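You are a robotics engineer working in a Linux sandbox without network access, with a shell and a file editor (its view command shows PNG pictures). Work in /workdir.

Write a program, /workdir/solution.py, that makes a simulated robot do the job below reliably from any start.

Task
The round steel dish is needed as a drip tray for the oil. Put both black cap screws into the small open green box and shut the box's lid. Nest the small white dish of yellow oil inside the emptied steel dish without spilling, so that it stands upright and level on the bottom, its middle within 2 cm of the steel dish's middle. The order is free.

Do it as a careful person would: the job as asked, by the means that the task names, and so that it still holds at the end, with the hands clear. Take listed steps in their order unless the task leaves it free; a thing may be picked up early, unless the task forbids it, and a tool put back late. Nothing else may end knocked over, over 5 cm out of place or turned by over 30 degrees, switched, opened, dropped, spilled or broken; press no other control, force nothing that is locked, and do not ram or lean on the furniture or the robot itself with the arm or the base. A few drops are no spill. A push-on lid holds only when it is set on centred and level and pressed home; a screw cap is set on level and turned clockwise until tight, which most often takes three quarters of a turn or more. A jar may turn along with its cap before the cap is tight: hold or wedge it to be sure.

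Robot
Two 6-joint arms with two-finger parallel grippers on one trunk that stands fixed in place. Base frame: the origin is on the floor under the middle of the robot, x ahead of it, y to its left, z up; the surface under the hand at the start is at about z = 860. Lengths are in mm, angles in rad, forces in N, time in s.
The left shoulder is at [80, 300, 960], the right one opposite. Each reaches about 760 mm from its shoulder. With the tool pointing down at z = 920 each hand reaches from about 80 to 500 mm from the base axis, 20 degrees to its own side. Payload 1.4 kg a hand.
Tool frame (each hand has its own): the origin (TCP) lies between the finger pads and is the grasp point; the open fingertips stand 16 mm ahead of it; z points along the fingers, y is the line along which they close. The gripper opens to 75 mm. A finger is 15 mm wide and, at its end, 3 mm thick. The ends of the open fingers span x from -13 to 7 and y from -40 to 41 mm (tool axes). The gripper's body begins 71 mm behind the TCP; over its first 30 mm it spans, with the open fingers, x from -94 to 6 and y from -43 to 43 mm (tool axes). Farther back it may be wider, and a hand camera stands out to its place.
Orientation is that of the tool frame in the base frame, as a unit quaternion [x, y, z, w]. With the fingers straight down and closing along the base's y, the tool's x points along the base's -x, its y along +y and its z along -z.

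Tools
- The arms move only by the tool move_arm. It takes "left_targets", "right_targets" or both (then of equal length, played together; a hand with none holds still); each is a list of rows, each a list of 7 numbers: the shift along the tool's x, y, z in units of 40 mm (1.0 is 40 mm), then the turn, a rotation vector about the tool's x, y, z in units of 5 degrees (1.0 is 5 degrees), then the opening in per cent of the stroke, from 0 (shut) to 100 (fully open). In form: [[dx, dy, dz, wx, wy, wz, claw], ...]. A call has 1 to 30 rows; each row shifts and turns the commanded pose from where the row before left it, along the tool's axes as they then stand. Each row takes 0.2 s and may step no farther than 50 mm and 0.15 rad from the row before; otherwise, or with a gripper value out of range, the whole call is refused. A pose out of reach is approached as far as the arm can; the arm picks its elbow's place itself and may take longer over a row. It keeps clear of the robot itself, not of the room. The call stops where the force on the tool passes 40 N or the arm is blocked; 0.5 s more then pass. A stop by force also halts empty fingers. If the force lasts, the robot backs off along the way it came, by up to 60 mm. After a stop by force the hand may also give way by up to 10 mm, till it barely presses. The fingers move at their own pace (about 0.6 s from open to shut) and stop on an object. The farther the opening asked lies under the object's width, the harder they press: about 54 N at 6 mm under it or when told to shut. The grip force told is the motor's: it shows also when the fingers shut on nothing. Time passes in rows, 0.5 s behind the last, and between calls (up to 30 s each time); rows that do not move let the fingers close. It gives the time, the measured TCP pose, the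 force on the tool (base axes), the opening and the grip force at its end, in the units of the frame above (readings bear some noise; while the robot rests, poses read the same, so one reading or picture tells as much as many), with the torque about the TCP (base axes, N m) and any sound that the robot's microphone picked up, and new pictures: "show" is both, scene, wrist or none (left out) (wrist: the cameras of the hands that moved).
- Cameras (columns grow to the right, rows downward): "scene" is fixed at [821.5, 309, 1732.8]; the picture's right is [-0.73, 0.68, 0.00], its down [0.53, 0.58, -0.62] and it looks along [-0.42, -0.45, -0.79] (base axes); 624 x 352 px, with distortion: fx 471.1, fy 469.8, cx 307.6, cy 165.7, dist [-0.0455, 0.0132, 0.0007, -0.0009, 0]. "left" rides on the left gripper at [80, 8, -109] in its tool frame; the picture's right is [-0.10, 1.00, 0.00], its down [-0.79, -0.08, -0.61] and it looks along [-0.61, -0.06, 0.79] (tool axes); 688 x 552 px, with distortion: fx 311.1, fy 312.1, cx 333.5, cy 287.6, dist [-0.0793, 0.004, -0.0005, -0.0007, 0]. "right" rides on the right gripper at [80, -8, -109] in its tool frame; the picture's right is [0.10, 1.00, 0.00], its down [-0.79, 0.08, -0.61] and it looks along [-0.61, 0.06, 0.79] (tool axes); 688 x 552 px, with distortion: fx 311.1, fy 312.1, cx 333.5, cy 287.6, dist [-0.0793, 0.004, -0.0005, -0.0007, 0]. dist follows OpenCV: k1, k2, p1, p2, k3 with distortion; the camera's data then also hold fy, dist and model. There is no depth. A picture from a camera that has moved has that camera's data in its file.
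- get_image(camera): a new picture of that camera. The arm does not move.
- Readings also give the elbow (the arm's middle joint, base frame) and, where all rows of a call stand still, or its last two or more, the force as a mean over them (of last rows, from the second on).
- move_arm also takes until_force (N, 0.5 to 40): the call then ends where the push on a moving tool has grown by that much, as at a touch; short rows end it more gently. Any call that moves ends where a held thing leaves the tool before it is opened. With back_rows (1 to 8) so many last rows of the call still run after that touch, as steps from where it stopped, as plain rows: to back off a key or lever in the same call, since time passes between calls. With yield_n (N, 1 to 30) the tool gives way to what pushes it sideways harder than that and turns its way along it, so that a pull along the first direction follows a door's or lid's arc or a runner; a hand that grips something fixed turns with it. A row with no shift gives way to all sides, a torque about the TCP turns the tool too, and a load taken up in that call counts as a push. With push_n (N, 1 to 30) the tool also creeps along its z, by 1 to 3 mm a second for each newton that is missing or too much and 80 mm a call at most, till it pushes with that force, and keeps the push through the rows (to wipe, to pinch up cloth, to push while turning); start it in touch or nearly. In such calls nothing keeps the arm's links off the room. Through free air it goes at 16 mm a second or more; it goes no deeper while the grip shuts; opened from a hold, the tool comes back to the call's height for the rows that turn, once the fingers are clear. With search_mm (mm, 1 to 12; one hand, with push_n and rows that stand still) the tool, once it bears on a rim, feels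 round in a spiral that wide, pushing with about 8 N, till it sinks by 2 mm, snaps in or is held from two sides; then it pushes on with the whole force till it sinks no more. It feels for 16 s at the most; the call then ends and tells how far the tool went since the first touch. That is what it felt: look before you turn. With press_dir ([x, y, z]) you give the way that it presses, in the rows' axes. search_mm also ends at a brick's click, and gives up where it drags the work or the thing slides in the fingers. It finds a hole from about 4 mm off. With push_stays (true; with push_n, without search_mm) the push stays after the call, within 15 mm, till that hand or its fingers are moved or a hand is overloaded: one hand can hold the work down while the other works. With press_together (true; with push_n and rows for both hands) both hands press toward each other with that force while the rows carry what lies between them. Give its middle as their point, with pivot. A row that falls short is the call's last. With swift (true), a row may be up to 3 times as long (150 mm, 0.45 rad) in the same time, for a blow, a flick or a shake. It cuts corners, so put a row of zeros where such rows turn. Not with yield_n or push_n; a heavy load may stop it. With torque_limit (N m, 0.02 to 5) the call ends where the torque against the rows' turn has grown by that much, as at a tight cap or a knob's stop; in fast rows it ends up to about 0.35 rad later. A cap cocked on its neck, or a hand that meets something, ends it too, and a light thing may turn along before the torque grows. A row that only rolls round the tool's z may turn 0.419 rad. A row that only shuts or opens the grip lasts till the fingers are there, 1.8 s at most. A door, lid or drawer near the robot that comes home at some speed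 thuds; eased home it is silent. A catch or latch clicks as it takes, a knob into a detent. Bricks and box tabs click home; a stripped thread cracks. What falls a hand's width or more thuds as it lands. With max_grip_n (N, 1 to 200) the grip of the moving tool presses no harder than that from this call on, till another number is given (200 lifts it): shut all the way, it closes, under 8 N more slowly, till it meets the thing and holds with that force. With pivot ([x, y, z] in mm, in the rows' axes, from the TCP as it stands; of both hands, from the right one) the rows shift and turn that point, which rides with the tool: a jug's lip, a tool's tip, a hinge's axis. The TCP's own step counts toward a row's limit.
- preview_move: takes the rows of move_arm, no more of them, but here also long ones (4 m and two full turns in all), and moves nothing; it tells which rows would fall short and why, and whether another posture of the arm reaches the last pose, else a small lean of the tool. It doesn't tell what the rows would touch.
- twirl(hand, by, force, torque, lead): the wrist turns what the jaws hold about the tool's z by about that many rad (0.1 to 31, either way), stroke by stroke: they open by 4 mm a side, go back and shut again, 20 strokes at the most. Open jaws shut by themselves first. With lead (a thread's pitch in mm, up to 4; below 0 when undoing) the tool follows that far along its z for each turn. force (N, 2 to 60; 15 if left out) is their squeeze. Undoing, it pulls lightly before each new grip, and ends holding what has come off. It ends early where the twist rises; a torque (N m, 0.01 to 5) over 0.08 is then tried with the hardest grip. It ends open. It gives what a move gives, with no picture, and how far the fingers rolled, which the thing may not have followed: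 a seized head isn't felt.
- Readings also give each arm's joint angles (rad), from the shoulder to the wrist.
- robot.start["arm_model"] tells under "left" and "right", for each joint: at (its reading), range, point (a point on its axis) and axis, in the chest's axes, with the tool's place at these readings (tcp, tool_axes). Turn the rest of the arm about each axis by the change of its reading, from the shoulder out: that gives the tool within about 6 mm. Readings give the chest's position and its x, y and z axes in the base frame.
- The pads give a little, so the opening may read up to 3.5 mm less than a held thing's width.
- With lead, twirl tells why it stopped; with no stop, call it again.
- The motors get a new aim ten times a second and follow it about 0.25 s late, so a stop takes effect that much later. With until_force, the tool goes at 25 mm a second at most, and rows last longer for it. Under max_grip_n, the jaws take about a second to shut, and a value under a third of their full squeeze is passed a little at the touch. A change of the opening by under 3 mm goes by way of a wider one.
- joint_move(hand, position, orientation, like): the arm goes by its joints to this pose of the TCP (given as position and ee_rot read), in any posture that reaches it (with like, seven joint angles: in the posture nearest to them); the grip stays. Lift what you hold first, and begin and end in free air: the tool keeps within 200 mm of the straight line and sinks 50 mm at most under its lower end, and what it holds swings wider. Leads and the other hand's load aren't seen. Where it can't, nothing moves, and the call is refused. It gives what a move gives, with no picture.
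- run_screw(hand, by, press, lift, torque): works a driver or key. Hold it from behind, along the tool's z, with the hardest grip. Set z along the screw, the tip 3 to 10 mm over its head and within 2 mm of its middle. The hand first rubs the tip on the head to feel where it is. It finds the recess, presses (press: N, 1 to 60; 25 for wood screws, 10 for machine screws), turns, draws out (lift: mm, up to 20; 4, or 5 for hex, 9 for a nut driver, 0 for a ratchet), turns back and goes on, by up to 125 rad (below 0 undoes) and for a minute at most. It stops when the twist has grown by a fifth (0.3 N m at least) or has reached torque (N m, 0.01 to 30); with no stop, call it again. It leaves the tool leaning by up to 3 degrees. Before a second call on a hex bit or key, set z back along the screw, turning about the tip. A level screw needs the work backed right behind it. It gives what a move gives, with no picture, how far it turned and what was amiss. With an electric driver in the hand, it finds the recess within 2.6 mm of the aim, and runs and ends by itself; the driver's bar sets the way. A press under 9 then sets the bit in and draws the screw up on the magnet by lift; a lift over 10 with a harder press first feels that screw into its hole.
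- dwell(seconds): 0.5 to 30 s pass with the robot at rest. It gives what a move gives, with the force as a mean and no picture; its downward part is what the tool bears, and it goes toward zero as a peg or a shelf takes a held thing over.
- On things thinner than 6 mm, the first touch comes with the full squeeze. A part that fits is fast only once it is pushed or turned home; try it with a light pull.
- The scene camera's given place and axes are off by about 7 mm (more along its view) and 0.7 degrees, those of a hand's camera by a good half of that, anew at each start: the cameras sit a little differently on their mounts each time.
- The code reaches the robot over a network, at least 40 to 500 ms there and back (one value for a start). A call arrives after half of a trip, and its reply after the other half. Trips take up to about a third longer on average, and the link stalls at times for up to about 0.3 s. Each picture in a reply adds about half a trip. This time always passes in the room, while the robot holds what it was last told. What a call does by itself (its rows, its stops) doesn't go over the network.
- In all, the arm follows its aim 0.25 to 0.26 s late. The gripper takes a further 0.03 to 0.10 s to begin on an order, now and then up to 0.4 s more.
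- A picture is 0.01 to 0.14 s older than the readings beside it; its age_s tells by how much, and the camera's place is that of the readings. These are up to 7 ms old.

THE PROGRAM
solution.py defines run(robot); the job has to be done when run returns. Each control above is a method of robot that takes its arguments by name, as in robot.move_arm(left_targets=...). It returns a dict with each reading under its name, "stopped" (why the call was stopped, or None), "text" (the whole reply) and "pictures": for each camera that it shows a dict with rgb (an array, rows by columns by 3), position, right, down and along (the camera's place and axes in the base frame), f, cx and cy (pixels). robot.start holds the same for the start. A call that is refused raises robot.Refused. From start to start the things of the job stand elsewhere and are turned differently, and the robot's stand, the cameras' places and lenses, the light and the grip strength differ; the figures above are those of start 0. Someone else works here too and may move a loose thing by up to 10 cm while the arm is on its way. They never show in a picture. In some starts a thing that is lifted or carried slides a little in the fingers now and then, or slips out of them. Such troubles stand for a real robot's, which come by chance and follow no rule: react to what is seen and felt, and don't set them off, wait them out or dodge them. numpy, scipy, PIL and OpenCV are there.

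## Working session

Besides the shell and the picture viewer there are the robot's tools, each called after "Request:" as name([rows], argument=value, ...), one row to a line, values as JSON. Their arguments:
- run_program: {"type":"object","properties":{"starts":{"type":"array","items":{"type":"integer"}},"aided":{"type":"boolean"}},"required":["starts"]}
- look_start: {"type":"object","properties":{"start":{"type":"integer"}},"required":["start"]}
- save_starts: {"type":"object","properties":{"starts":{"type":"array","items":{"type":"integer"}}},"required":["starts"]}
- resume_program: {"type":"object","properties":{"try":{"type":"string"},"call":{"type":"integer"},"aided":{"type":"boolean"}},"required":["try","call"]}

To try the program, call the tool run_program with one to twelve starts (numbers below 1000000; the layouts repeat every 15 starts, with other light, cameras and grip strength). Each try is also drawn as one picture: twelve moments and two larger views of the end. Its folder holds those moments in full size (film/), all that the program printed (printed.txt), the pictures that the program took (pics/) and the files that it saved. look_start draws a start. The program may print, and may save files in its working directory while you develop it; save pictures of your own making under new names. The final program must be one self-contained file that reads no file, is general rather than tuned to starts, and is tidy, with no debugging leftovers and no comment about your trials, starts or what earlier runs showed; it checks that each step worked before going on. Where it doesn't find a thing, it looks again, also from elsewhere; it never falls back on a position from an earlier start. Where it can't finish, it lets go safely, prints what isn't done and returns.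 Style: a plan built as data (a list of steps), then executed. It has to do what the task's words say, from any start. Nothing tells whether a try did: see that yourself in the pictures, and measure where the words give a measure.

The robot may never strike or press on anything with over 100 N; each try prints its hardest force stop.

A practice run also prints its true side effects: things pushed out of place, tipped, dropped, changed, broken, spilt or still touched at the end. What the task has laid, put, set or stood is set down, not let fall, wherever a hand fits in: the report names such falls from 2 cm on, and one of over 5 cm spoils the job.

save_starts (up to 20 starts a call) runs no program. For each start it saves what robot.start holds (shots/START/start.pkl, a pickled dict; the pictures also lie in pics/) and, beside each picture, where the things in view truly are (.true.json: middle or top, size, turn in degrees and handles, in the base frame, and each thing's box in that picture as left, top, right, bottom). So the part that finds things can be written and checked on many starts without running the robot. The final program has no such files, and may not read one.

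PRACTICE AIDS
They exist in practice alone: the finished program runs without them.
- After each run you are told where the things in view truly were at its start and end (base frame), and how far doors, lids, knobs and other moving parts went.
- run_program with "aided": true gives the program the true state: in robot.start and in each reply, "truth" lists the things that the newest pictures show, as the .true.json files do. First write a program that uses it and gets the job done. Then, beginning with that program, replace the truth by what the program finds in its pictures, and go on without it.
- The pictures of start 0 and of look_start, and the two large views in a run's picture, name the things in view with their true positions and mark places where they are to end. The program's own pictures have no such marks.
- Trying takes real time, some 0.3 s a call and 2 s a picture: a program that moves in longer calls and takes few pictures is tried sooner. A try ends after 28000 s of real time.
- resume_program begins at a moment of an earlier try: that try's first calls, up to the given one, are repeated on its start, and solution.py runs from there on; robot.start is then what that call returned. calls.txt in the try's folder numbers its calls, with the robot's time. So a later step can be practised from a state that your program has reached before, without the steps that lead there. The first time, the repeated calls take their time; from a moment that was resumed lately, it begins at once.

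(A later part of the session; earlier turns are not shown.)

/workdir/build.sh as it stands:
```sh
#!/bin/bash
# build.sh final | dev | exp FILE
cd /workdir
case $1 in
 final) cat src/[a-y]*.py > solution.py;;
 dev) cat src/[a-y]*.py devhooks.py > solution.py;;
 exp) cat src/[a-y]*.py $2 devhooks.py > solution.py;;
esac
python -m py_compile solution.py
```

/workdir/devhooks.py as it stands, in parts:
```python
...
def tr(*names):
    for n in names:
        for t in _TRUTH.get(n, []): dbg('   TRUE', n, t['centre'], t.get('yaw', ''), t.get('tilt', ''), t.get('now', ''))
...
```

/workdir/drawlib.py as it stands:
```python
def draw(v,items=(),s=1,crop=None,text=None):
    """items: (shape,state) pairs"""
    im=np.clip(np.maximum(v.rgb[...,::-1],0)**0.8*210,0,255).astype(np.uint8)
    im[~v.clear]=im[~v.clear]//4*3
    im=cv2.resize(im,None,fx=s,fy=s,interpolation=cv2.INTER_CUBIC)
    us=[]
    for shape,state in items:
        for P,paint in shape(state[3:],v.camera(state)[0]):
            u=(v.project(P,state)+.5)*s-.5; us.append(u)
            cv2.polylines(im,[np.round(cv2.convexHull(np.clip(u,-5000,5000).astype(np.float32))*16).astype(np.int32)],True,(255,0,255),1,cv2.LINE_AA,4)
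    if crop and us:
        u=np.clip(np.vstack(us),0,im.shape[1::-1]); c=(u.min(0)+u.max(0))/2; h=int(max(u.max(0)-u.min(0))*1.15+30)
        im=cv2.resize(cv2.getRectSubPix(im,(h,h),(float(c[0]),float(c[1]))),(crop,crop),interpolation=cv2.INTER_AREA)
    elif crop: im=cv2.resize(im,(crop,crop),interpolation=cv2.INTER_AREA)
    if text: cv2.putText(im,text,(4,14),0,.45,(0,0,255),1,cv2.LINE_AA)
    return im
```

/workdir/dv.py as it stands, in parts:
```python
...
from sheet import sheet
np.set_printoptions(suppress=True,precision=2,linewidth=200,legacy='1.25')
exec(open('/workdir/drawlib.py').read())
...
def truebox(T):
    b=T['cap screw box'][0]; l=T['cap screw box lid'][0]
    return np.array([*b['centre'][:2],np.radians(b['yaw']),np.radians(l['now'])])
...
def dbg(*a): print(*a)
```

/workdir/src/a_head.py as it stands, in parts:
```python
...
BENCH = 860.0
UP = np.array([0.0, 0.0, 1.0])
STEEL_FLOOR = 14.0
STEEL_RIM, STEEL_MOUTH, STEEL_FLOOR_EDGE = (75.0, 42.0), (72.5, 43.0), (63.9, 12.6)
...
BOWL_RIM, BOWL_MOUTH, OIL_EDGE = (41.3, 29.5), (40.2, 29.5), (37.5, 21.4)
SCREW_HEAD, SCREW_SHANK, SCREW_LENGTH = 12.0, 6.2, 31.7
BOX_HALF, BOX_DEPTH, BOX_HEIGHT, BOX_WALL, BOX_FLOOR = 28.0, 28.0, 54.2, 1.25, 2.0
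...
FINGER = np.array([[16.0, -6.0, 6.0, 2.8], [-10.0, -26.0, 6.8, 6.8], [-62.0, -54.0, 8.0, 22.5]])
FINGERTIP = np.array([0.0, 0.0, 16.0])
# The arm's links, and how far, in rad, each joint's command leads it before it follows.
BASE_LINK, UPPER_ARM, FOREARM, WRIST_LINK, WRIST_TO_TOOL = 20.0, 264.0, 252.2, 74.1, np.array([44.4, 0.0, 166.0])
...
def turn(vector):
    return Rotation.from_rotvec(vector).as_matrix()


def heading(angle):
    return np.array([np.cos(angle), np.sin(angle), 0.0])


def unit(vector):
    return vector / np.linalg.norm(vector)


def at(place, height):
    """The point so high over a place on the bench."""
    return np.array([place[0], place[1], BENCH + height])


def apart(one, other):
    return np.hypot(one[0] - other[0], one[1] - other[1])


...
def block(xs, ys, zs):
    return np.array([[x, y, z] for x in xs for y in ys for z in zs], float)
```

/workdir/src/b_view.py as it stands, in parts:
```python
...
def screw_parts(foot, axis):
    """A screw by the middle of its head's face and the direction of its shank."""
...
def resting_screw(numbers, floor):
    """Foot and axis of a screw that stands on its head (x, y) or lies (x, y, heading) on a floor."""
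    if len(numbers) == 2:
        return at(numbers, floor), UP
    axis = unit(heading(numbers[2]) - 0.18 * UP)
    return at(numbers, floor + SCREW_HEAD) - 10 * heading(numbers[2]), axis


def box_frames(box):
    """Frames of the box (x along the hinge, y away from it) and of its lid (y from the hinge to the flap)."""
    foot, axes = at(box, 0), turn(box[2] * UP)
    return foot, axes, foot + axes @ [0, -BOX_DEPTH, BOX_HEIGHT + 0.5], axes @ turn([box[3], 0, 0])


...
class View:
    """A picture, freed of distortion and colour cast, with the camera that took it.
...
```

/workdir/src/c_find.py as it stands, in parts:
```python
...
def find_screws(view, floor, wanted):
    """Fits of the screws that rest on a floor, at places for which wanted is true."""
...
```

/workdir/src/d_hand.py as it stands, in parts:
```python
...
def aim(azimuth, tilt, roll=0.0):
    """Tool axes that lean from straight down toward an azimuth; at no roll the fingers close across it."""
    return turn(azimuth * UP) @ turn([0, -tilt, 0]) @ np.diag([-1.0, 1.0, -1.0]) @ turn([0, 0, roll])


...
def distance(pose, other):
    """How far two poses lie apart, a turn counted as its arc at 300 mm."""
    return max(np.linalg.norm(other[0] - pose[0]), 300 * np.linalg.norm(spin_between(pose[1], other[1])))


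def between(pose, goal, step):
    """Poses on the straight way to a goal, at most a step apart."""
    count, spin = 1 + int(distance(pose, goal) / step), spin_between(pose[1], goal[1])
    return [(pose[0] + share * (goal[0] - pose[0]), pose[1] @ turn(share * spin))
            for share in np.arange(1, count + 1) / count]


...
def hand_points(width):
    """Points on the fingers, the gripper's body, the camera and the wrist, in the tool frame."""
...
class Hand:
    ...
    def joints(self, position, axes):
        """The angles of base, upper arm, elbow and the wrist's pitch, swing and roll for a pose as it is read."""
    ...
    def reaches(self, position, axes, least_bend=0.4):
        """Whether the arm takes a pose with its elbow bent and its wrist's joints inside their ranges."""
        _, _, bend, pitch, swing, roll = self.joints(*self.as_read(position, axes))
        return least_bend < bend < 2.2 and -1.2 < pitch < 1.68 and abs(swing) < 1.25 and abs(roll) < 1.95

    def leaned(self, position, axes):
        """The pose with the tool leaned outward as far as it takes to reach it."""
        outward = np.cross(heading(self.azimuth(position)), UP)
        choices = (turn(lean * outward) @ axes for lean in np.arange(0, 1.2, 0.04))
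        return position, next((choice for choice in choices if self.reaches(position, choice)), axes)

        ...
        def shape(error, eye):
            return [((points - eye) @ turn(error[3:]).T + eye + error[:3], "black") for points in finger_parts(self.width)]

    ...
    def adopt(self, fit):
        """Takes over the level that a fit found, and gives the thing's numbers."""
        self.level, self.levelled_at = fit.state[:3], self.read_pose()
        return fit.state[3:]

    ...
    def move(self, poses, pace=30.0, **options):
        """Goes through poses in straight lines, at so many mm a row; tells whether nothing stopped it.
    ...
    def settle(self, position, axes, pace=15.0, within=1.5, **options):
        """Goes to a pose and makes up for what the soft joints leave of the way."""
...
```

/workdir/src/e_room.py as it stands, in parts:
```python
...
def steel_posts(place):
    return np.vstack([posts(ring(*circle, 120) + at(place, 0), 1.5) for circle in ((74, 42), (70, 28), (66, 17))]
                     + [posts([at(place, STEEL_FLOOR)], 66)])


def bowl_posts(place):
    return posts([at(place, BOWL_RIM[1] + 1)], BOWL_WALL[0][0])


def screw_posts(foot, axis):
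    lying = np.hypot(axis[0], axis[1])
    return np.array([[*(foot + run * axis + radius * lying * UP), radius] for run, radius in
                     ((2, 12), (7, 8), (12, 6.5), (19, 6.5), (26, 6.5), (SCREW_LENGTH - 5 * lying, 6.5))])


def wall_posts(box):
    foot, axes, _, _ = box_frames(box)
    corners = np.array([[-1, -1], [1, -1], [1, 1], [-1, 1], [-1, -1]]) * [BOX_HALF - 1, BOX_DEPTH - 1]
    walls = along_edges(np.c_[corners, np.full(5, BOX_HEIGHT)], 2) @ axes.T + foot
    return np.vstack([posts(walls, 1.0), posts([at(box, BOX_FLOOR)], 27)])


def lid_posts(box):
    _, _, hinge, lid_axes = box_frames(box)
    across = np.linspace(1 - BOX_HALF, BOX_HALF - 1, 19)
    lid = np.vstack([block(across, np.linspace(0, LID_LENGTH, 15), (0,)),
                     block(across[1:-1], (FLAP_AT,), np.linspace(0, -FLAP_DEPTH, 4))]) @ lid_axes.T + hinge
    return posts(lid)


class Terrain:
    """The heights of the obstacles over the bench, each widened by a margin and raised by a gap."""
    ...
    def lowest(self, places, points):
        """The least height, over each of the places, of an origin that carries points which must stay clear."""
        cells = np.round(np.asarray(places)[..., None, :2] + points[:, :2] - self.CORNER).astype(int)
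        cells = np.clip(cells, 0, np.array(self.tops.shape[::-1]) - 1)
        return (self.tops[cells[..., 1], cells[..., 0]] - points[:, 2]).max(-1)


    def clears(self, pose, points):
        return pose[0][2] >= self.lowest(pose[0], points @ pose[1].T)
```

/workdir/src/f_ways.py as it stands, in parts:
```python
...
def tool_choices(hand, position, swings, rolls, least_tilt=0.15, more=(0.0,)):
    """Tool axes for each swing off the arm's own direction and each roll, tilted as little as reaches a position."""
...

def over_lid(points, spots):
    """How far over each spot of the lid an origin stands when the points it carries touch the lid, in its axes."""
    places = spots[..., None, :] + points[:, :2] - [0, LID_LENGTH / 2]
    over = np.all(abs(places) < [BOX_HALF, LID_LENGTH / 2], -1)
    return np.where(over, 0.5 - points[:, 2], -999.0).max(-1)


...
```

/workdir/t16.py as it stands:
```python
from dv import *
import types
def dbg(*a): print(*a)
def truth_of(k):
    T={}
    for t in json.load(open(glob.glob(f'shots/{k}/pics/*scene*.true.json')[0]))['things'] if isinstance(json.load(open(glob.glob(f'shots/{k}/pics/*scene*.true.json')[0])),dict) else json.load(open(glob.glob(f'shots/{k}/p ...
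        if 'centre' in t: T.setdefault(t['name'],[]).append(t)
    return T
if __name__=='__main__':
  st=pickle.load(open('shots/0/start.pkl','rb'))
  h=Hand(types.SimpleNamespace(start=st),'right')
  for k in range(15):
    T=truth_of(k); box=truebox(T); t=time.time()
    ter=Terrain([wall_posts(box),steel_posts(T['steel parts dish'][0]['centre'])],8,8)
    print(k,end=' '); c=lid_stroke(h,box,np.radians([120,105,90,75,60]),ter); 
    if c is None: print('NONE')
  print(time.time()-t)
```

```bash
cd /workdir && python - <<'EOF'
s=open('src/f_ways.py').read()
a=s.index("def over_lid")
s=s[:a]+'''def raised(pose, height):
    return pose[0] + height * UP, pose[1]


def screw_points(foot, axis):
    return np.vstack([points[::2] for points, _ in screw_parts(foot, axis)] + [foot])


def screw_grasp(hand, foot, axis, terrains):
    """Pose and opening that take a screw across its shank or, where it lies, from end to end."""
    standing = axis[2] > 0.9
    across = np.cross(UP, unit(axis * [1, 1, 0])) if not standing else None
    ways = [(foot + 25 * axis, None, 36)] if standing else [(foot + 19 * axis, across, 30), (foot + 16 * axis, axis, 52)]
    options = []
    for rank, (point, closing, opening) in enumerate(ways):
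        for axes in tool_choices(hand, point + 60 * UP, np.linspace(-0.9, 0.9, 13), (0, -1.57, 1.57), 0.25):
            askew = abs(axes[2, 1]) if standing else np.linalg.norm(np.cross(axes[:, 1], closing))
            pose = point - axes @ SCREW_PAD, axes
            for squeeze, width in enumerate((opening, opening - 9)):
                points = hand_points(width) @ axes.T
                lift = [terrain.lowest(pose[0], points) - pose[0][2] for terrain in terrains]
                if askew < 0.45 and lift[-1] < 3 and hand.reaches(*pose):
                    crowded = sum(need > 3 for need in lift) + 1.5 * squeeze
                    cost = 3 * askew + 0.5 * rank + 0.3 * crowded + np.arccos(-axes[2, 2]) + 0.5 * abs(hand.joints(*pose)[4])
                    options.append((cost, raised(pose, max(lift[-1], 0)), width))
    return min(options, key=lambda option: option[0])[1:] if options else None


def screw_seat(hand, box, held, obstacles, inmates):
    """Poses that bring a held screw in through the middle of the box and down to a corner, and its fall from there."""
    foot, box_axes, _, _ = box_frames(box)
    spots = block(np.arange(-12, 13, 3), np.arange(-12, 13, 3), (0,)) @ box_axes.T + foot
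    for_hand = Terrain(obstacles + inmates, 4, 3)
    for_screw = Terrain([wall_posts(box), lid_posts(box)] + inmates, 1, 1)
    choices, heights, falls, costs = [], [], [], []
    for axes in tool_choices(hand, at(box, 105), np.linspace(-1.05, 1.05, 15), (0, -0.4, 0.4), more=(0, 0.15, 0.3)):
        screw = screw_points(*held) @ axes.T
        places = spots - (screw.min(0) + screw.max(0)) / 2
        height = np.maximum(for_hand.lowest(places, hand_points(RELEASE) @ axes.T), for_screw.lowest(places, screw))
        fall = height + screw[:, 2].min() - BENCH - BOX_FLOOR
        slant = np.arcsin(min(abs(np.sin(2 * np.arccos(axes[2] @ held[1]))), 1))
        choices.append((axes, places)), heights.append(height), falls.append(fall)
        costs.append(np.maximum(fall, 4) + 12 * slant + 4 * abs(hand.joints(at(box, 105), axes)[4]))
    if not choices:
        return None
    best = np.min(costs, 0)
    gaps = np.linalg.norm(spots[:, None] - spots, axis=-1)
    if inmates:
        spot = np.argmin(best - 0.1 * np.min([apart(spots.T, other[0]) for other in inmates], 0))
    else:
        pairs = np.where(gaps > 27, best[:, None] + best - 0.3 * gaps, np.inf)
        spot = max(np.unravel_index(np.argmin(pairs), pairs.shape), key=lambda index: apart(spots[index], hand.shoulder))
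    way = np.argmin(np.array(costs)[:, spot])
    axes, places = choices[way]
    door = min(np.flatnonzero(apart(spots.T, spots[spot]) < 12),
               key=lambda index: max(falls[way][index], 40) + apart(spots[index], foot))
    seat = heights[way][spot]
    rim = seat - falls[way][spot] + BOX_HEIGHT
    inside = max(rim - 12, heights[way][door], seat)
    course = [(door, max(rim + 14, inside + 10)), (door, inside), (spot, inside), (spot, seat + 2)]
    dbg('seat', (spots[spot] - foot) @ box_axes, (spots[door] - foot) @ box_axes, 'fall', falls[way][spot], 'tilt', np.degrees(np.arccos(-axes[2, 2])), np.degrees(hand.joints(at(box, 105), axes)[4:]), 'screw', np.degrees(np.arccos(axes[2] @ held[1])))
    return [(np.r_[places[index, :2], height], axes) for index, height in course], falls[way][spot]


def bowl_pinch(hand, bowl, steel, obstacles):
    """The pose that pinches the bowl's wall above the oil, and the bowl's turn on its way to the steel dish."""
    terrain, options = Terrain(obstacles, 10, 10), []
    for side, lean, flip in product(np.arange(24) * np.pi / 12, np.linspace(-0.9, 0.9, 13), (-1, 1)):
        inward = turn(side * UP) @ [-np.cos(BOWL_SLOPE), 0, np.sin(BOWL_SLOPE)]
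        down = turn(lean * inward) @ turn(side * UP) @ [-np.sin(BOWL_SLOPE), 0, -np.cos(BOWL_SLOPE)]
        axes = np.c_[np.cross(flip * inward, down), flip * inward, down]
        wall = at(bowl, PINCH[1]) + PINCH[0] * heading(side)
        pose = wall - axes @ (FINGERTIP - [0, 0, 3 * abs(lean)]), axes
        if hand.reaches(*pose) and hand.reaches(*raised(pose, 65)) and terrain.clears(pose, hand_points(BOWL_OPENING)):
            options += [(abs(lean) + 0.15 * abs(yaw) + 0.1 * abs(hand.joints(*pose)[4]), pose, yaw)
                        for yaw in np.linspace(-1.2, 1.2, 9)]
    for _, pose, yaw in sorted(options, key=lambda option: option[0]):
        ends = [shifted(pose, at(bowl, 0), at(steel, height), yaw) for height in (STEEL_FLOOR, 65)]
        if all(hand.reaches(*end, 0.55) for end in ends):
            dbg('pinch', _, np.degrees(yaw), np.degrees(hand.joints(*pose)), np.degrees(hand.joints(*ends[1])))
            return pose, yaw
    return None


def shifted(pose, origin, goal, yaw):
    """The pose of a hand once the point that it carries has gone from an origin to a goal, turning on the way."""
    return goal + turn(yaw * UP) @ (pose[0] - origin), turn(yaw * UP) @ pose[1]


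'''+s[a:]
open('src/f_ways.py','w').write(s)
s=open('src/a_head.py').read()
s=s.replace("FINGERTIP = np.array([0.0, 0.0, 16.0])\n","""FINGERTIP, SCREW_PAD = np.array([0.0, 0.0, 16.0]), np.array([-1.0, 0.0, 10.0])
RELEASE, BOWL_OPENING = 19.0, 26.0
""").replace("SCREW_HEAD, SCREW_SHANK, SCREW_L","BOWL_SLOPE, PINCH = 0.28, (39.5, 22.0)\nSCREW_HEAD, SCREW_SHANK, SCREW_L",1)
open('src/a_head.py','w').write(s)
EOF
cat > t17.py <<'EOF'
from t16 import *
st=pickle.load(open('shots/0/start.pkl','rb'))
h=Hand(types.SimpleNamespace(start=st),'right'); l=Hand(types.SimpleNamespace(start=st),'left')
for k in range(15):
    T=truth_of(k); box=truebox(T); t=time.time(); steel=np.array(T['steel parts dish'][0]['centre'][:2]); bowl=np.array(T['dish of linseed oil'][0]['centre'][:2])
    S=[resting_screw(s['centre'][:2],14) for s in T['cap screw']]; S.sort(key=lambda s:apart(s[0],h.shoulder)); inm=[]
    print('---',k)
    for i,s in enumerate(S):
        ob=[steel_posts(steel),bowl_posts(bowl),wall_posts(box),lid_posts(box)]
        pose,w=screw_grasp(h,*s,[Terrain(ob+[screw_posts(*o) for o in S[i+1:]],m,2) for m in (9,5,2)])
        held=(pose[1].T@(s[0]-pose[0]),pose[1].T@s[1])
        print('g',w,'%.0f'%np.degrees(np.arccos(-pose[1][2,2])),end=' ')
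        c,fall=screw_seat(h,box,held,ob,inm)
        inm.append(screw_posts(at(c[-1][0]+c[-1][1]@held[0],2),UP))
    bowl_pinch(l,bowl,steel,[steel_posts(steel)])
print(time.time()-t)
EOF
sed -i 's/precision=2/precision=1/' dv.py; python t17.py | sed -E 's/([0-9]\.[0-9])[0-9]+/\1/g'
```

```text
--- 0
g 36 29 seat [ 12. -12.   0.] [ 3. -6.  0.] fall 4.3 tilt 37.2 [-34.2  40.3] screw 15.0
g 36 34 seat [-12. -12.   0.] [-6. -3.  0.] fall 39.6 tilt 34.3 [-24.7  42.3] screw nan
pinch 0.0 0.0 [-13.8  68.8  86.8  55.9  -0.3 -88.9] [ -30.6   50.3   43.4   81.4    4.3 -105.1]
--- 1
g 36 34 seat [ 3. 12.  0.] [0. 3. 0.] fall 32.3 tilt 34.3 [-31.2  62.4] screw nan
g 36 40 seat [  3. -12.   0.] [-0. -3.  0.] fall 3.4 tilt 20.0 [-17.8  38.8] screw 22.7
pinch 0.5 -17.1 [-31.8  61.4  85.5  44.4  21.5 103.6] [-41.6  39.3  33.5  71.7  18.6 110.9]
--- 2
g 36 34 seat [-12. -12.   0.] [-6. -3.  0.] fall 39.1 tilt 34.3 [-5.4  7.9] screw nan
g 36 40 seat [12. -3.  0.] [3. 0. 0.] fall 9.6 tilt 42.9 [ 31.  -40.2] screw 2.8
pinch 0.5 -17.1 [-31.6  62.   86.5  43.9  21.4 103.8] [-41.6  39.3  33.5  71.7  18.6 110.9]
--- 3
g 36 26 seat [-12. -12.   0.] [-6. -3.  0.] fall 38.7 tilt 25.7 [ 20.8 -51.7] screw nan
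g 36 29 seat [ 9. -9.  0.] [ 0. -3.  0.] fall 4.0 tilt 31.5 [ 28.2 -83.9] screw 11.7
pinch 0.1 0.0 [  9.6  79.7 102.8  55.8 -14.5 -65.6] [ -32.6   44.6   35.9   80.9   -3.4 -107. ]
--- 4
g 36 40 seat [ -6. -12.   0.] [ 0. -3.  0.] fall 14.2 tilt 48.7 [-0.  0.] screw 8.5
g 36 43 seat [3. 6. 0.] [0. 0. 0.] fall 26.5 tilt 48.7 [ 7.6 -6.7] screw 5.7
pinch 0.4 -34.3 [-33.1  64.7  85.6  59.3  21.3  71.3] [-37.3  40.8  32.1  79.5  13.5 102. ]
--- 5
g 36 34 seat [-12. -12.   0.] [-6. -3.  0.] fall 62.9 tilt 34.3 [-20.6  33.4] screw nan
g 36 40 seat [ 9. -6.  0.] [0. 0. 0.] fall 5.9 tilt 22.9 [ 16.5 -21.4] screw 20.6
pinch 0.5 -17.1 [-25.2  47.9  63.5  50.5  19.  110.2] [-41.6  39.3  33.5  71.7  18.6 110.9]
--- 6
g 36 20 seat [-9.  9.  0.] [0. 3. 0.] fall 17.7 tilt 48.7 [-15.   13.7] screw 28.6
g 36 26 seat [-9. -9.  0.] [-0. -3.  0.] fall 19.5 tilt 48.7 [16.4  8. ] screw 26.4
pinch 0.5 0.0 [  1.6  57.9  78.9  61.4 -29.2 -71.7] [ -32.    40.7   36.    71.9  -20.1 -107.4]
--- 7
g 36 20 seat [-6. 12.  0.] [0. 3. 0.] fall 1.5 tilt 11.4 [  7.5 -63.1] screw 10.4
g 36 26 seat [-12. -12.   0.] [-6. -3.  0.] fall 53.2 tilt 25.7 [-23.   61.3] screw nan
pinch 0.4 0.0 [ -5.4  47.7  62.2  64.3 -28.1 -79.5] [ -32.    40.7   36.    71.9  -20.1 -107.4]
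--- 8
g 36 34 seat [ 3. 12.  0.] [-0.  3.  0.] fall 34.0 tilt 34.3 [ 15.7 -24.3] screw nan
g 36 40 seat [-12. -12.   0.] [-6. -3.  0.] fall 65.2 tilt 40.1 [ 12.6 -15.4] screw nan
pinch 0.5 -17.1 [-39.3  74.7 104.3  41.8  24.1  96. ] [-41.6  39.3  33.5  71.7  18.6 110.9]
--- 9
g 36 32 seat [-12.   9.   0.] [-12.   9.   0.] fall 36.9 tilt 63.0 [-43.7  52. ] screw 35.3
g 36 34 seat [-12.   9.   0.] [-12.   9.   0.] fall 36.7 tilt 63.0 [-43.7  52. ] screw 33.0
pinch 0.9 0.0 [-27.4  53.4  78.   12.2  -4.2  23.3] [-44.5  38.5  36.6  39.1   9.5  13. ]
--- 10
g 36 34 seat [-12. -12.   0.] [-6. -3.  0.] fall 39.1 tilt 34.3 [-31.1  61.7] screw nan
g 36 40 seat [-12. -12.   0.] [-6. -3.  0.] fall 39.2 tilt 40.1 [-12.7  15.6] screw nan
pinch 0.7 0.0 [  2.1  82.  113.5  13.2  -2.6 -20.3] [-35.4  45.6  43.2  52.4  23.3 -48.1]
--- 11
g 36 14 seat [-12. -12.   0.] [-3. -6.  0.] fall 9.6 tilt 25.7 [ 15.7 -12.6] screw 13.6
g 36 20 seat [6. 3. 0.] [0. 0. 0.] fall 10.6 tilt 20.0 [ 3.  -8.3] screw 1.2e-06
pinch 0.0 0.0 [-12.7  65.1  81.5  58.3  -4.7 106.6] [-47.   46.7  37.3  84.    4.6  73.6]
--- 12
g 36 54 seat [-12.   9.   0.] [-3.  3.  0.] fall 30.4 tilt 34.3 [-25.7  21.7] screw 25.4
g 36 60 seat [ 9. -6.  0.] [0. 0. 0.] fall 5.8 tilt 40.1 [ 37.2 -41.3] screw 26.4
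pinch 0.5 -34.3 [-15.7  36.4  42.1  68.5  26.   89.3] [-31.9  39.   32.9  73.1  19.9 107.8]
--- 13
g 36 34 seat [-12. -12.   0.] [-6. -3.  0.] fall 50.8 tilt 34.3 [-15.7  24.2] screw nan
g 36 40 seat [3. 3. 0.] [0. 0. 0.] fall 14.0 tilt 34.3 [-5.4  7.9] screw 5.7
pinch 0.7 0.0 [  0.8  56.8  78.   23.5  -1.6 -21.3] [-35.4  45.6  43.2  52.4  23.3 -48.1]
--- 14
g 36 14 seat [-9. 12.  0.] [-3.  3.  0.] fall 1.7 tilt 28.6 [ 17.5 -12.4] screw 16.3
g 36 20 seat [9. 3. 0.] [0. 0. 0.] fall 14.7 tilt 22.9 [ -0.8 -21.1] screw 8.8
pinch 0.0 0.0 [-22.4  72.2  91.5  54.8  -2.1  97.4] [-47.   46.7  37.3  84.    4.6  73.6]
2.2/workdir/src/f_ways.py:54: RuntimeWarning: invalid value encountered in arccos
  slant = np.arcsin(min(abs(np.sin(2 * np.arccos(axes[2] @ held[1]))), 1))
/workdir/src/f_ways.py:74: RuntimeWarning: invalid value encountered in arccos
  dbg('seat', (spots[spot] - foot) @ box_axes, (spots[door] - foot) @ box_axes, 'fall', falls[way][spot], 'tilt', np.degrees(np.arccos(-axes[2, 2])), np.degrees(hand.joints(at(box, 105), axes)[4:]), 'screw', np.degrees(np.arccos(axes[2] @ held[1])))
```

```bash
cd /workdir && python - <<'EOF'
s=open('src/f_ways.py').read()
s=s.replace("slant = np.arcsin(min(abs(np.sin(2 * np.arccos(axes[2] @ held[1]))), 1))","slant = np.hypot(*(axes @ held[1])[:2])")
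s=s.replace("np.linspace(-1.05, 1.05, 15), (0, -0.4, 0.4), more","np.linspace(-1.05, 1.05, 15), np.linspace(-1.5, 1.5, 7), more")
s=s.replace("np.degrees(np.arccos(axes[2] @ held[1])))","np.degrees(np.arccos(axes[2] @ held[1] * .999999)))")
s=s.replace("foot + 25 * axis","foot + 27 * axis")
open('src/f_ways.py','w').write(s)
EOF
python t17.py | sed -E 's/([0-9]\.[0-9])[0-9]+/\1/g' | grep -v pinch
```

```text
--- 0
g 36 29 seat [ 9. -9.  0.] [-0. -3.  0.] fall 1.0 tilt 20.0 [  5.2 -43.2] screw 14.3
g 36 34 seat [-3.  6.  0.] [0. 0. 0.] fall 5.7 tilt 28.6 [ 23.2 -51.8] screw 5.7
--- 1
g 36 34 seat [12.  6.  0.] [ 3. -0.  0.] fall 2.4 tilt 31.5 [-28.8  35.3] screw 15.7
g 36 40 seat [-9. -3.  0.] [0. 0. 0.] fall 6.3 tilt 34.3 [ 31.2 -62.4] screw 5.7
--- 2
g 36 34 seat [ -6. -12.   0.] [-0. -3.  0.] fall 10.7 tilt 34.3 [  9.5 -42.8] screw 16.0
g 36 40 seat [12.  0.  0.] [0. 0. 0.] fall 11.0 tilt 42.9 [ 31.  -40.2] screw 2.8
--- 3
g 36 26 seat [-12.  -9.   0.] [-3. -3.  0.] fall 4.2 tilt 17.1 [ 11.4 -69.4] screw 13.3
g 36 29 seat [ 9. -9.  0.] [ 0. -3.  0.] fall 2.4 tilt 31.5 [ 28.2 -89.6] screw 14.5
--- 4
g 36 40 seat [ -6. -12.   0.] [ 0. -3.  0.] fall 12.2 tilt 48.7 [-0.  0.] screw 8.5
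g 36 46 seat [3. 6. 0.] [0. 0. 0.] fall 25.0 tilt 48.7 [ 7.6 -6.7] screw 2.8
--- 5
g 36 34 seat [-12.   9.   0.] [-3.  3.  0.] fall 4.1 tilt 17.1 [ 11.3 -97.7] screw 28.5
g 36 40 seat [-3. -9.  0.] [0. 0. 0.] fall 6.7 tilt 22.9 [-6.  43.1] screw 22.3
--- 6
g 36 20 seat [-9. -6.  0.] [0. 0. 0.] fall 16.0 tilt 48.7 [-0. -0.] screw 28.6
g 36 26 seat [-0. -3.  0.] [0. 0. 0.] fall 23.9 tilt 48.7 [-0. -0.] screw 22.9
--- 7
g 36 20 seat [-9. 12.  0.] [-3.  3.  0.] fall 2.8 tilt 11.4 [  7.4 -68.6] screw 11.3
g 36 26 seat [-12.  -9.   0.] [-3. -3.  0.] fall 1.6 tilt 28.6 [ 23.  -79.7] screw 13.2
--- 8
g 36 34 seat [12. -6.  0.] [3. 0. 0.] fall 5.7 tilt 40.1 [-28.9  41. ] screw 5.7
g 36 40 seat [-6.  3.  0.] [0. 0. 0.] fall 13.7 tilt 31.5 [-9.7 16.2] screw 8.5
--- 9
g 36 32 seat [ 9. 12.  0.] [ 6. 12.  0.] fall 43.7 tilt 65.8 [40.7 34.7] screw 52.6
g 36 34 seat [-12.  12.   0.] [-12.  12.   0.] fall 41.8 tilt 51.5 [-11.1 -48.3] screw 41.2
--- 10
g 36 34 seat [ -6. -12.   0.] [ 0. -3.  0.] fall 3.5 tilt 28.6 [ 12.1 -51.7] screw 15.8
g 36 40 seat [ 3. 12.  0.] [-0.  3.  0.] fall 8.2 tilt 25.7 [-15.   33.7] screw 14.3
--- 11
g 36 14 seat [-12. -12.   0.] [-3. -6.  0.] fall 1.0 tilt 14.3 [-3.3 70.4] screw 13.6
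g 36 20 seat [-9. 12.  0.] [-3.  3.  0.] fall 2.1 tilt 14.3 [  7.5 -88.3] screw 17.0
--- 12
g 36 54 seat [ 9. -9.  0.] [-0. -3.  0.] fall 3.5 tilt 28.6 [-7.7 43. ] screw 31.4
g 36 60 seat [-6.  9.  0.] [0. 0. 0.] fall 8.5 tilt 28.6 [ -1.4 -26.1] screw 36.7
--- 13
g 36 34 seat [-12.   6.   0.] [-3. -0.  0.] fall 9.5 tilt 34.3 [ 24.  -69.2] screw 16.0
g 36 40 seat [ 3. -9.  0.] [0. 0. 0.] fall 12.3 tilt 31.5 [ 1.3 26.6] screw 18.6
--- 14
g 36 14 seat [-9. 12.  0.] [-3.  3.  0.] fall 1.0 tilt 28.6 [17.7 -7.1] screw 17.3
g 36 20 seat [12.  0.  0.] [3. 0. 0.] fall 12.8 tilt 25.7 [-8.9 -9.7] screw 12.3
2.9
```

```bash
cd /workdir && cat > src/g_job.py <<'EOF'


# ---------------------------------------------------------------- the job

class Miss(Exception):
    """A step did not work out this time."""


class Job:
    """What is known of the things, and the steps that work on them."""
    FINDERS = {"steel": find_steel, "bowl": find_bowl, "box": find_box}

    def __init__(self, robot):
        self.robot, self.left, self.right = robot, Hand(robot, "left"), Hand(robot, "right")
        self.steel = self.bowl = self.box = None
        self.loose, self.stowed = [], []
        self.held = None

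    # ---- getting about

    def obstacles(self, *but):
        known = {"steel": (self.steel, steel_posts), "bowl": (self.bowl, bowl_posts),
                 "box": (self.box, wall_posts), "lid": (self.box, lid_posts)}
        return [shape(numbers) for name, (numbers, shape) in known.items() if numbers is not None and name not in but]

    def travel(self, hand, goal):
        """Goes to a pose, as high on the way as it takes to pass over everything."""
        points = np.vstack([hand_points(max(hand.opening, hand.width))] + ([screw_points(*self.held)] if self.held else []))
        terrain, start = Terrain(self.obstacles(), 18, 16), hand.pose
        top = max(terrain.lowest(position, points @ axes.T) for position, axes in between(start, goal, 12))
        up, down = (raised(pose, max(top - pose[0][2], 0)) for pose in (start, goal))
        way = between(start, up, 40) + between(up, down, 70) + between(down, goal, 40)[:-1]
        self.go(hand, [hand.leaned(*pose) for pose in way] + [goal], 36)

    def go(self, hand, poses, pace):
        if not hand.move(poses, pace):
            raise Miss(f"the {hand.side} arm was stopped: {hand.reading['stopped']}")

    def look(self, hand):
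        return hand.look([points for points, _ in screw_parts(*self.held)] if self.held else [])

    def refit(self, hand, name, view=None, **options):
        """Finds a thing anew from where the hand is; tells whether it was found."""
        fit = globals()['find_' + name](view or self.look(hand), getattr(self, name), **options)
        if fit:
            setattr(self, name, hand.adopt(fit))
        return bool(fit)

    def sight(self, hand, name, height=140, **options):
        """Finds a thing from above its last place, else from around it; gives the view."""
        for back, aside, higher in ((45, 0, 0), (80, 0.5, 50), (80, -0.5, 50)):
            place = getattr(self, name)
            azimuth = hand.azimuth(place) + aside
            self.travel(hand, hand.leaned(at(place, height + higher) - back * heading(azimuth), aim(azimuth, 0.4)))
            view = self.look(hand)
            if self.refit(hand, name, view, **options):
                return view
        raise Miss(f"the {name} is not to be seen")

    # ---- the steps

    def survey(self):
        view = View(self.robot.start["pictures"]["scene"])
        for name in self.FINDERS:
            setattr(self, name, globals()['find_' + name](view).state[3:])
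        self.box[3] = 2.1
        for hand in (self.left, self.right):
            self.go(hand, [hand.leaned(*raised(hand.pose, 110))], 40)

    def screws_in_dish(self, hand, view):
        view.level, view.level_spread = hand.level, np.array([0.01, 0.01, 2.0])
        fits = find_screws(view, STEEL_FLOOR, lambda place: apart(place, self.steel) < STEEL_FLOOR_EDGE[0])
        return [resting_screw(fit.state[3:], STEEL_FLOOR) for fit in fits]

    def pick_screw(self):
        hand = self.right
        hand.opening = 36
        self.loose = self.screws_in_dish(hand, self.sight(hand, "steel", 125))
        if not self.loose:
            raise Miss("no screw is to be seen")
        screw = min(self.loose, key=lambda screw: apart(screw[0], hand.shoulder))
        for attempt in range(4):
            others = [screw_posts(*other) for other in self.loose if other is not screw]
            grasp = screw_grasp(hand, *screw, [Terrain(self.obstacles() + others, margin, 2) for margin in (9, 5, 2)])
            if grasp is None:
                raise Miss("the fingers find no room at the screw")
            pose, hand.opening = grasp
            if attempt and distance(raised(pose, 40), hand.pose) < 12:
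                break
            self.travel(hand, raised(pose, 40))
            view = self.look(hand)
            self.refit(hand, "steel", view)
            self.loose = self.screws_in_dish(hand, view) or self.loose
            screw = min(self.loose, key=lambda other: apart(other[0], screw[0]))
        hand.settle(*raised(pose, 30), within=3)
        self.go(hand, [pose], 10)
        hand.settle(*pose, within=2.5)
        hand.grip(0)
        foot, axis = hand.axes.T @ (screw[0] - hand.position), hand.axes.T @ screw[1]
        self.held = foot * [1, 0, 1], unit(axis * [1, 0, 1])
        dbg('held', self.held, hand.width); tr('cap screw')
        if not 8 < hand.width < 15:
            raise Miss("the fingers did not get the screw")
        self.go(hand, [raised(hand.pose, 20)], 8)

    def stow_screw(self):
        hand = self.right
        self.pick_screw()
        self.sight(hand, "box", 160)
        for attempt in range(4):
            foot, axes, _, _ = box_frames(self.box)
            inmates = [screw_posts(foot + axes @ spot, UP) for spot in self.stowed]
            course, fall = screw_seat(hand, self.box, self.held, self.obstacles(), inmates)
            if attempt and distance(course[0], hand.pose) < 10:
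                break
            self.travel(hand, course[0])
            self.refit(hand, "box")
        hand.settle(*course[0], within=2.5)
        self.go(hand, course[1:2], 8)
        self.go(hand, course[2:], 6)
        dbg('seat err', hand.position - course[-1][0]); self.look(hand); tr('cap screw', 'cap screw box')
        self.stowed.append((hand.position + hand.axes @ self.held[0] - foot) @ axes * [1, 1, 0] + BOX_FLOOR * UP)
        self.held = None
        hand.grip(RELEASE)
        self.go(hand, course[-2::-1], 10)
        self.look(hand); tr('cap screw', 'cap screw box')

    def nest_bowl(self):
        hand = self.left
        hand.opening = BOWL_OPENING
        self.sight(hand, "steel", 125)
        self.sight(hand, "bowl", 115)
        for attempt in range(4):
            pose, yaw = bowl_pinch(hand, self.bowl, self.steel, self.obstacles("bowl"))
            hover = pose[0] + 35 * UP, pose[1]
            if attempt and distance(hover, hand.pose) < 12:
                break
            self.travel(hand, hover)
            self.refit(hand, "bowl")
        hand.settle(*raised(pose, 20), within=2)
        self.refit(hand, "bowl")
        pose, yaw = bowl_pinch(hand, self.bowl, self.steel, self.obstacles("bowl"))
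        self.go(hand, [pose], 6)
        hand.settle(*pose, within=1.5)
        dbg('pinch err', hand.position - pose[0]); self.look(hand); tr('dish of linseed oil')
        hand.grip(0, max_grip_n=15); hand.grip(0, max_grip_n=200)
        self.look(hand); tr('dish of linseed oil')
        grip, origin = hand.pose, at(self.bowl, 0)
        self.go(hand, [raised(grip, 15)], 4)
        self.look(hand); tr('dish of linseed oil')
        self.go(hand, [raised(grip, 62)], 6)
        self.look(hand); tr('dish of linseed oil')
        self.go(hand, [shifted(grip, origin, at(self.steel, 62), yaw)], 10)
        self.look(hand); tr('dish of linseed oil', 'steel parts dish')
        self.go(hand, [shifted(grip, origin, at(self.steel, 22), yaw)], 6)
        self.look(hand); tr('dish of linseed oil')
        self.go(hand, [shifted(grip, origin, at(self.steel, STEEL_FLOOR - 2), yaw)], 3)
        self.look(hand); tr('dish of linseed oil')
        hand.grip(BOWL_OPENING)
        self.go(hand, [raised(hand.pose, 50)], 10)
        self.look(hand); tr('dish of linseed oil', 'steel parts dish')

    def park(self, side):
        hand = getattr(self, side)
        self.travel(hand, hand.leaned(hand.shoulder + [330, 0, 60], aim(0, 0.3)))


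PLAN = [("survey",), ("stow_screw",), ("stow_screw",), ("park", "right"), ("nest_bowl",), ("park", "left")]


def run(robot):
    job = Job(robot)
    for step, *arguments in PLAN:
        dbg('=====', step)
        getattr(job, step)(*arguments)
EOF
./build.sh dev
```

```text
(no output)
```

Request:
run_program(starts=[8], aided=true)

```text
start 8: the program ran to its end; ended at 170 s after 89 calls; force stops 0; side effects: spilled 20 ml or g; something was spilt; picture: runs/011_start8/film.png
truly, at the start (base frame, mm): cap screw middle [580.0, -25.0, 890.0], turned -90.0 degrees; cap screw box top [610.0, -268.0, 862.0], turned -27.0 degrees; cap screw middle [580.0, -75.0, 890.0], turned -90.0 degrees; cap screw box lid middle [591.0, -307.0, 941.0], turned to 120.0 degrees (shut 0.0, open 150.0); dish of linseed oil middle [457.0, 117.0, 875.0], turned 173.0 degrees; parts dish top [580.0, -50.0, 874.0], turned -90.0 degrees; cap screw box middle [610.0, -268.0, 887.0], turned -27.0 degrees; steel parts dish middle [580.0, -50.0, 881.0], turned -90.0 degrees; lock washer box lid middle [753.0, 199.0, 903.0], turned to -0.0 degrees (shut 0.0, open 150.0); button middle [756.0, -400.0, 884.0], slid to -0.0 (shut 0.0, open 2.0); lock washer box middle [755.0, 199.0, 881.0], turned -100.0 degrees; wood moisture meter middle [775.0, -400.0, 872.0], turned -90.0 degrees; taper plug box middle [793.0, 94.0, 887.0], turned -91.0 degrees; taper plug box lid middle [795.0, 94.0, 914.0], turned to -0.0 degrees (shut 0.0, open 150.0)
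truly, at the end (base frame, mm): cap screw box top [610.0, -270.0, 862.0], turned -29.0 degrees; cap screw middle [620.0, -282.0, 878.0], turned -157.0 degrees; cap screw box lid middle [589.0, -309.0, 940.0], turned to 122.9 degrees (shut 0.0, open 150.0); dish of linseed oil middle [589.0, -63.0, 889.0], turned 146.0 degrees; parts dish top [578.0, -53.0, 874.0], turned -95.0 degrees; cap screw box middle [610.0, -270.0, 887.0], turned -29.0 degrees; steel parts dish middle [578.0, -53.0, 881.0], turned -95.0 degrees; lock washer box lid middle [753.0, 199.0, 903.0], turned to -0.0 degrees (shut 0.0, open 150.0); lock washer box middle [755.0, 199.0, 881.0], turned -100.0 degrees; button middle [756.0, -400.0, 884.0], slid to -0.0 (shut 0.0, open 2.0); wood moisture meter middle [775.0, -400.0, 872.0], turned -90.0 degrees
truly, parts that move: cap screw box lid turns from 0 (shut) to 150 (open) degrees: 120 at the start, 120 to 122.9 on the way, 122.9 at the end; lock washer box lid turns from 0 (shut) to 150 (open) degrees: -0 at the start, -0 to -0 on the way, -0 at the end; button slides from 0 (shut) to 2 (open) mm: -0 at the start, -0 to -0 on the way, -0 at the end; taper plug box lid turns from 0 (shut) to 150 (open) degrees: -0 at the start, -0 to -0 on the way, -0 at the end; clamp arm turns from 0 (shut) to 90 (open) degrees: -0 at the start, -0 to -0 on the way, -0 at the end; clamp lever turns from 0 (shut) to 40 (open) degrees: -0 at the start, -0 to -0 on the way, -0 at the end; parts scale tare button slides from 0 (shut) to 2 (open) mm: -0 at the start, -0 to -0 on the way, -0 at the end
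```

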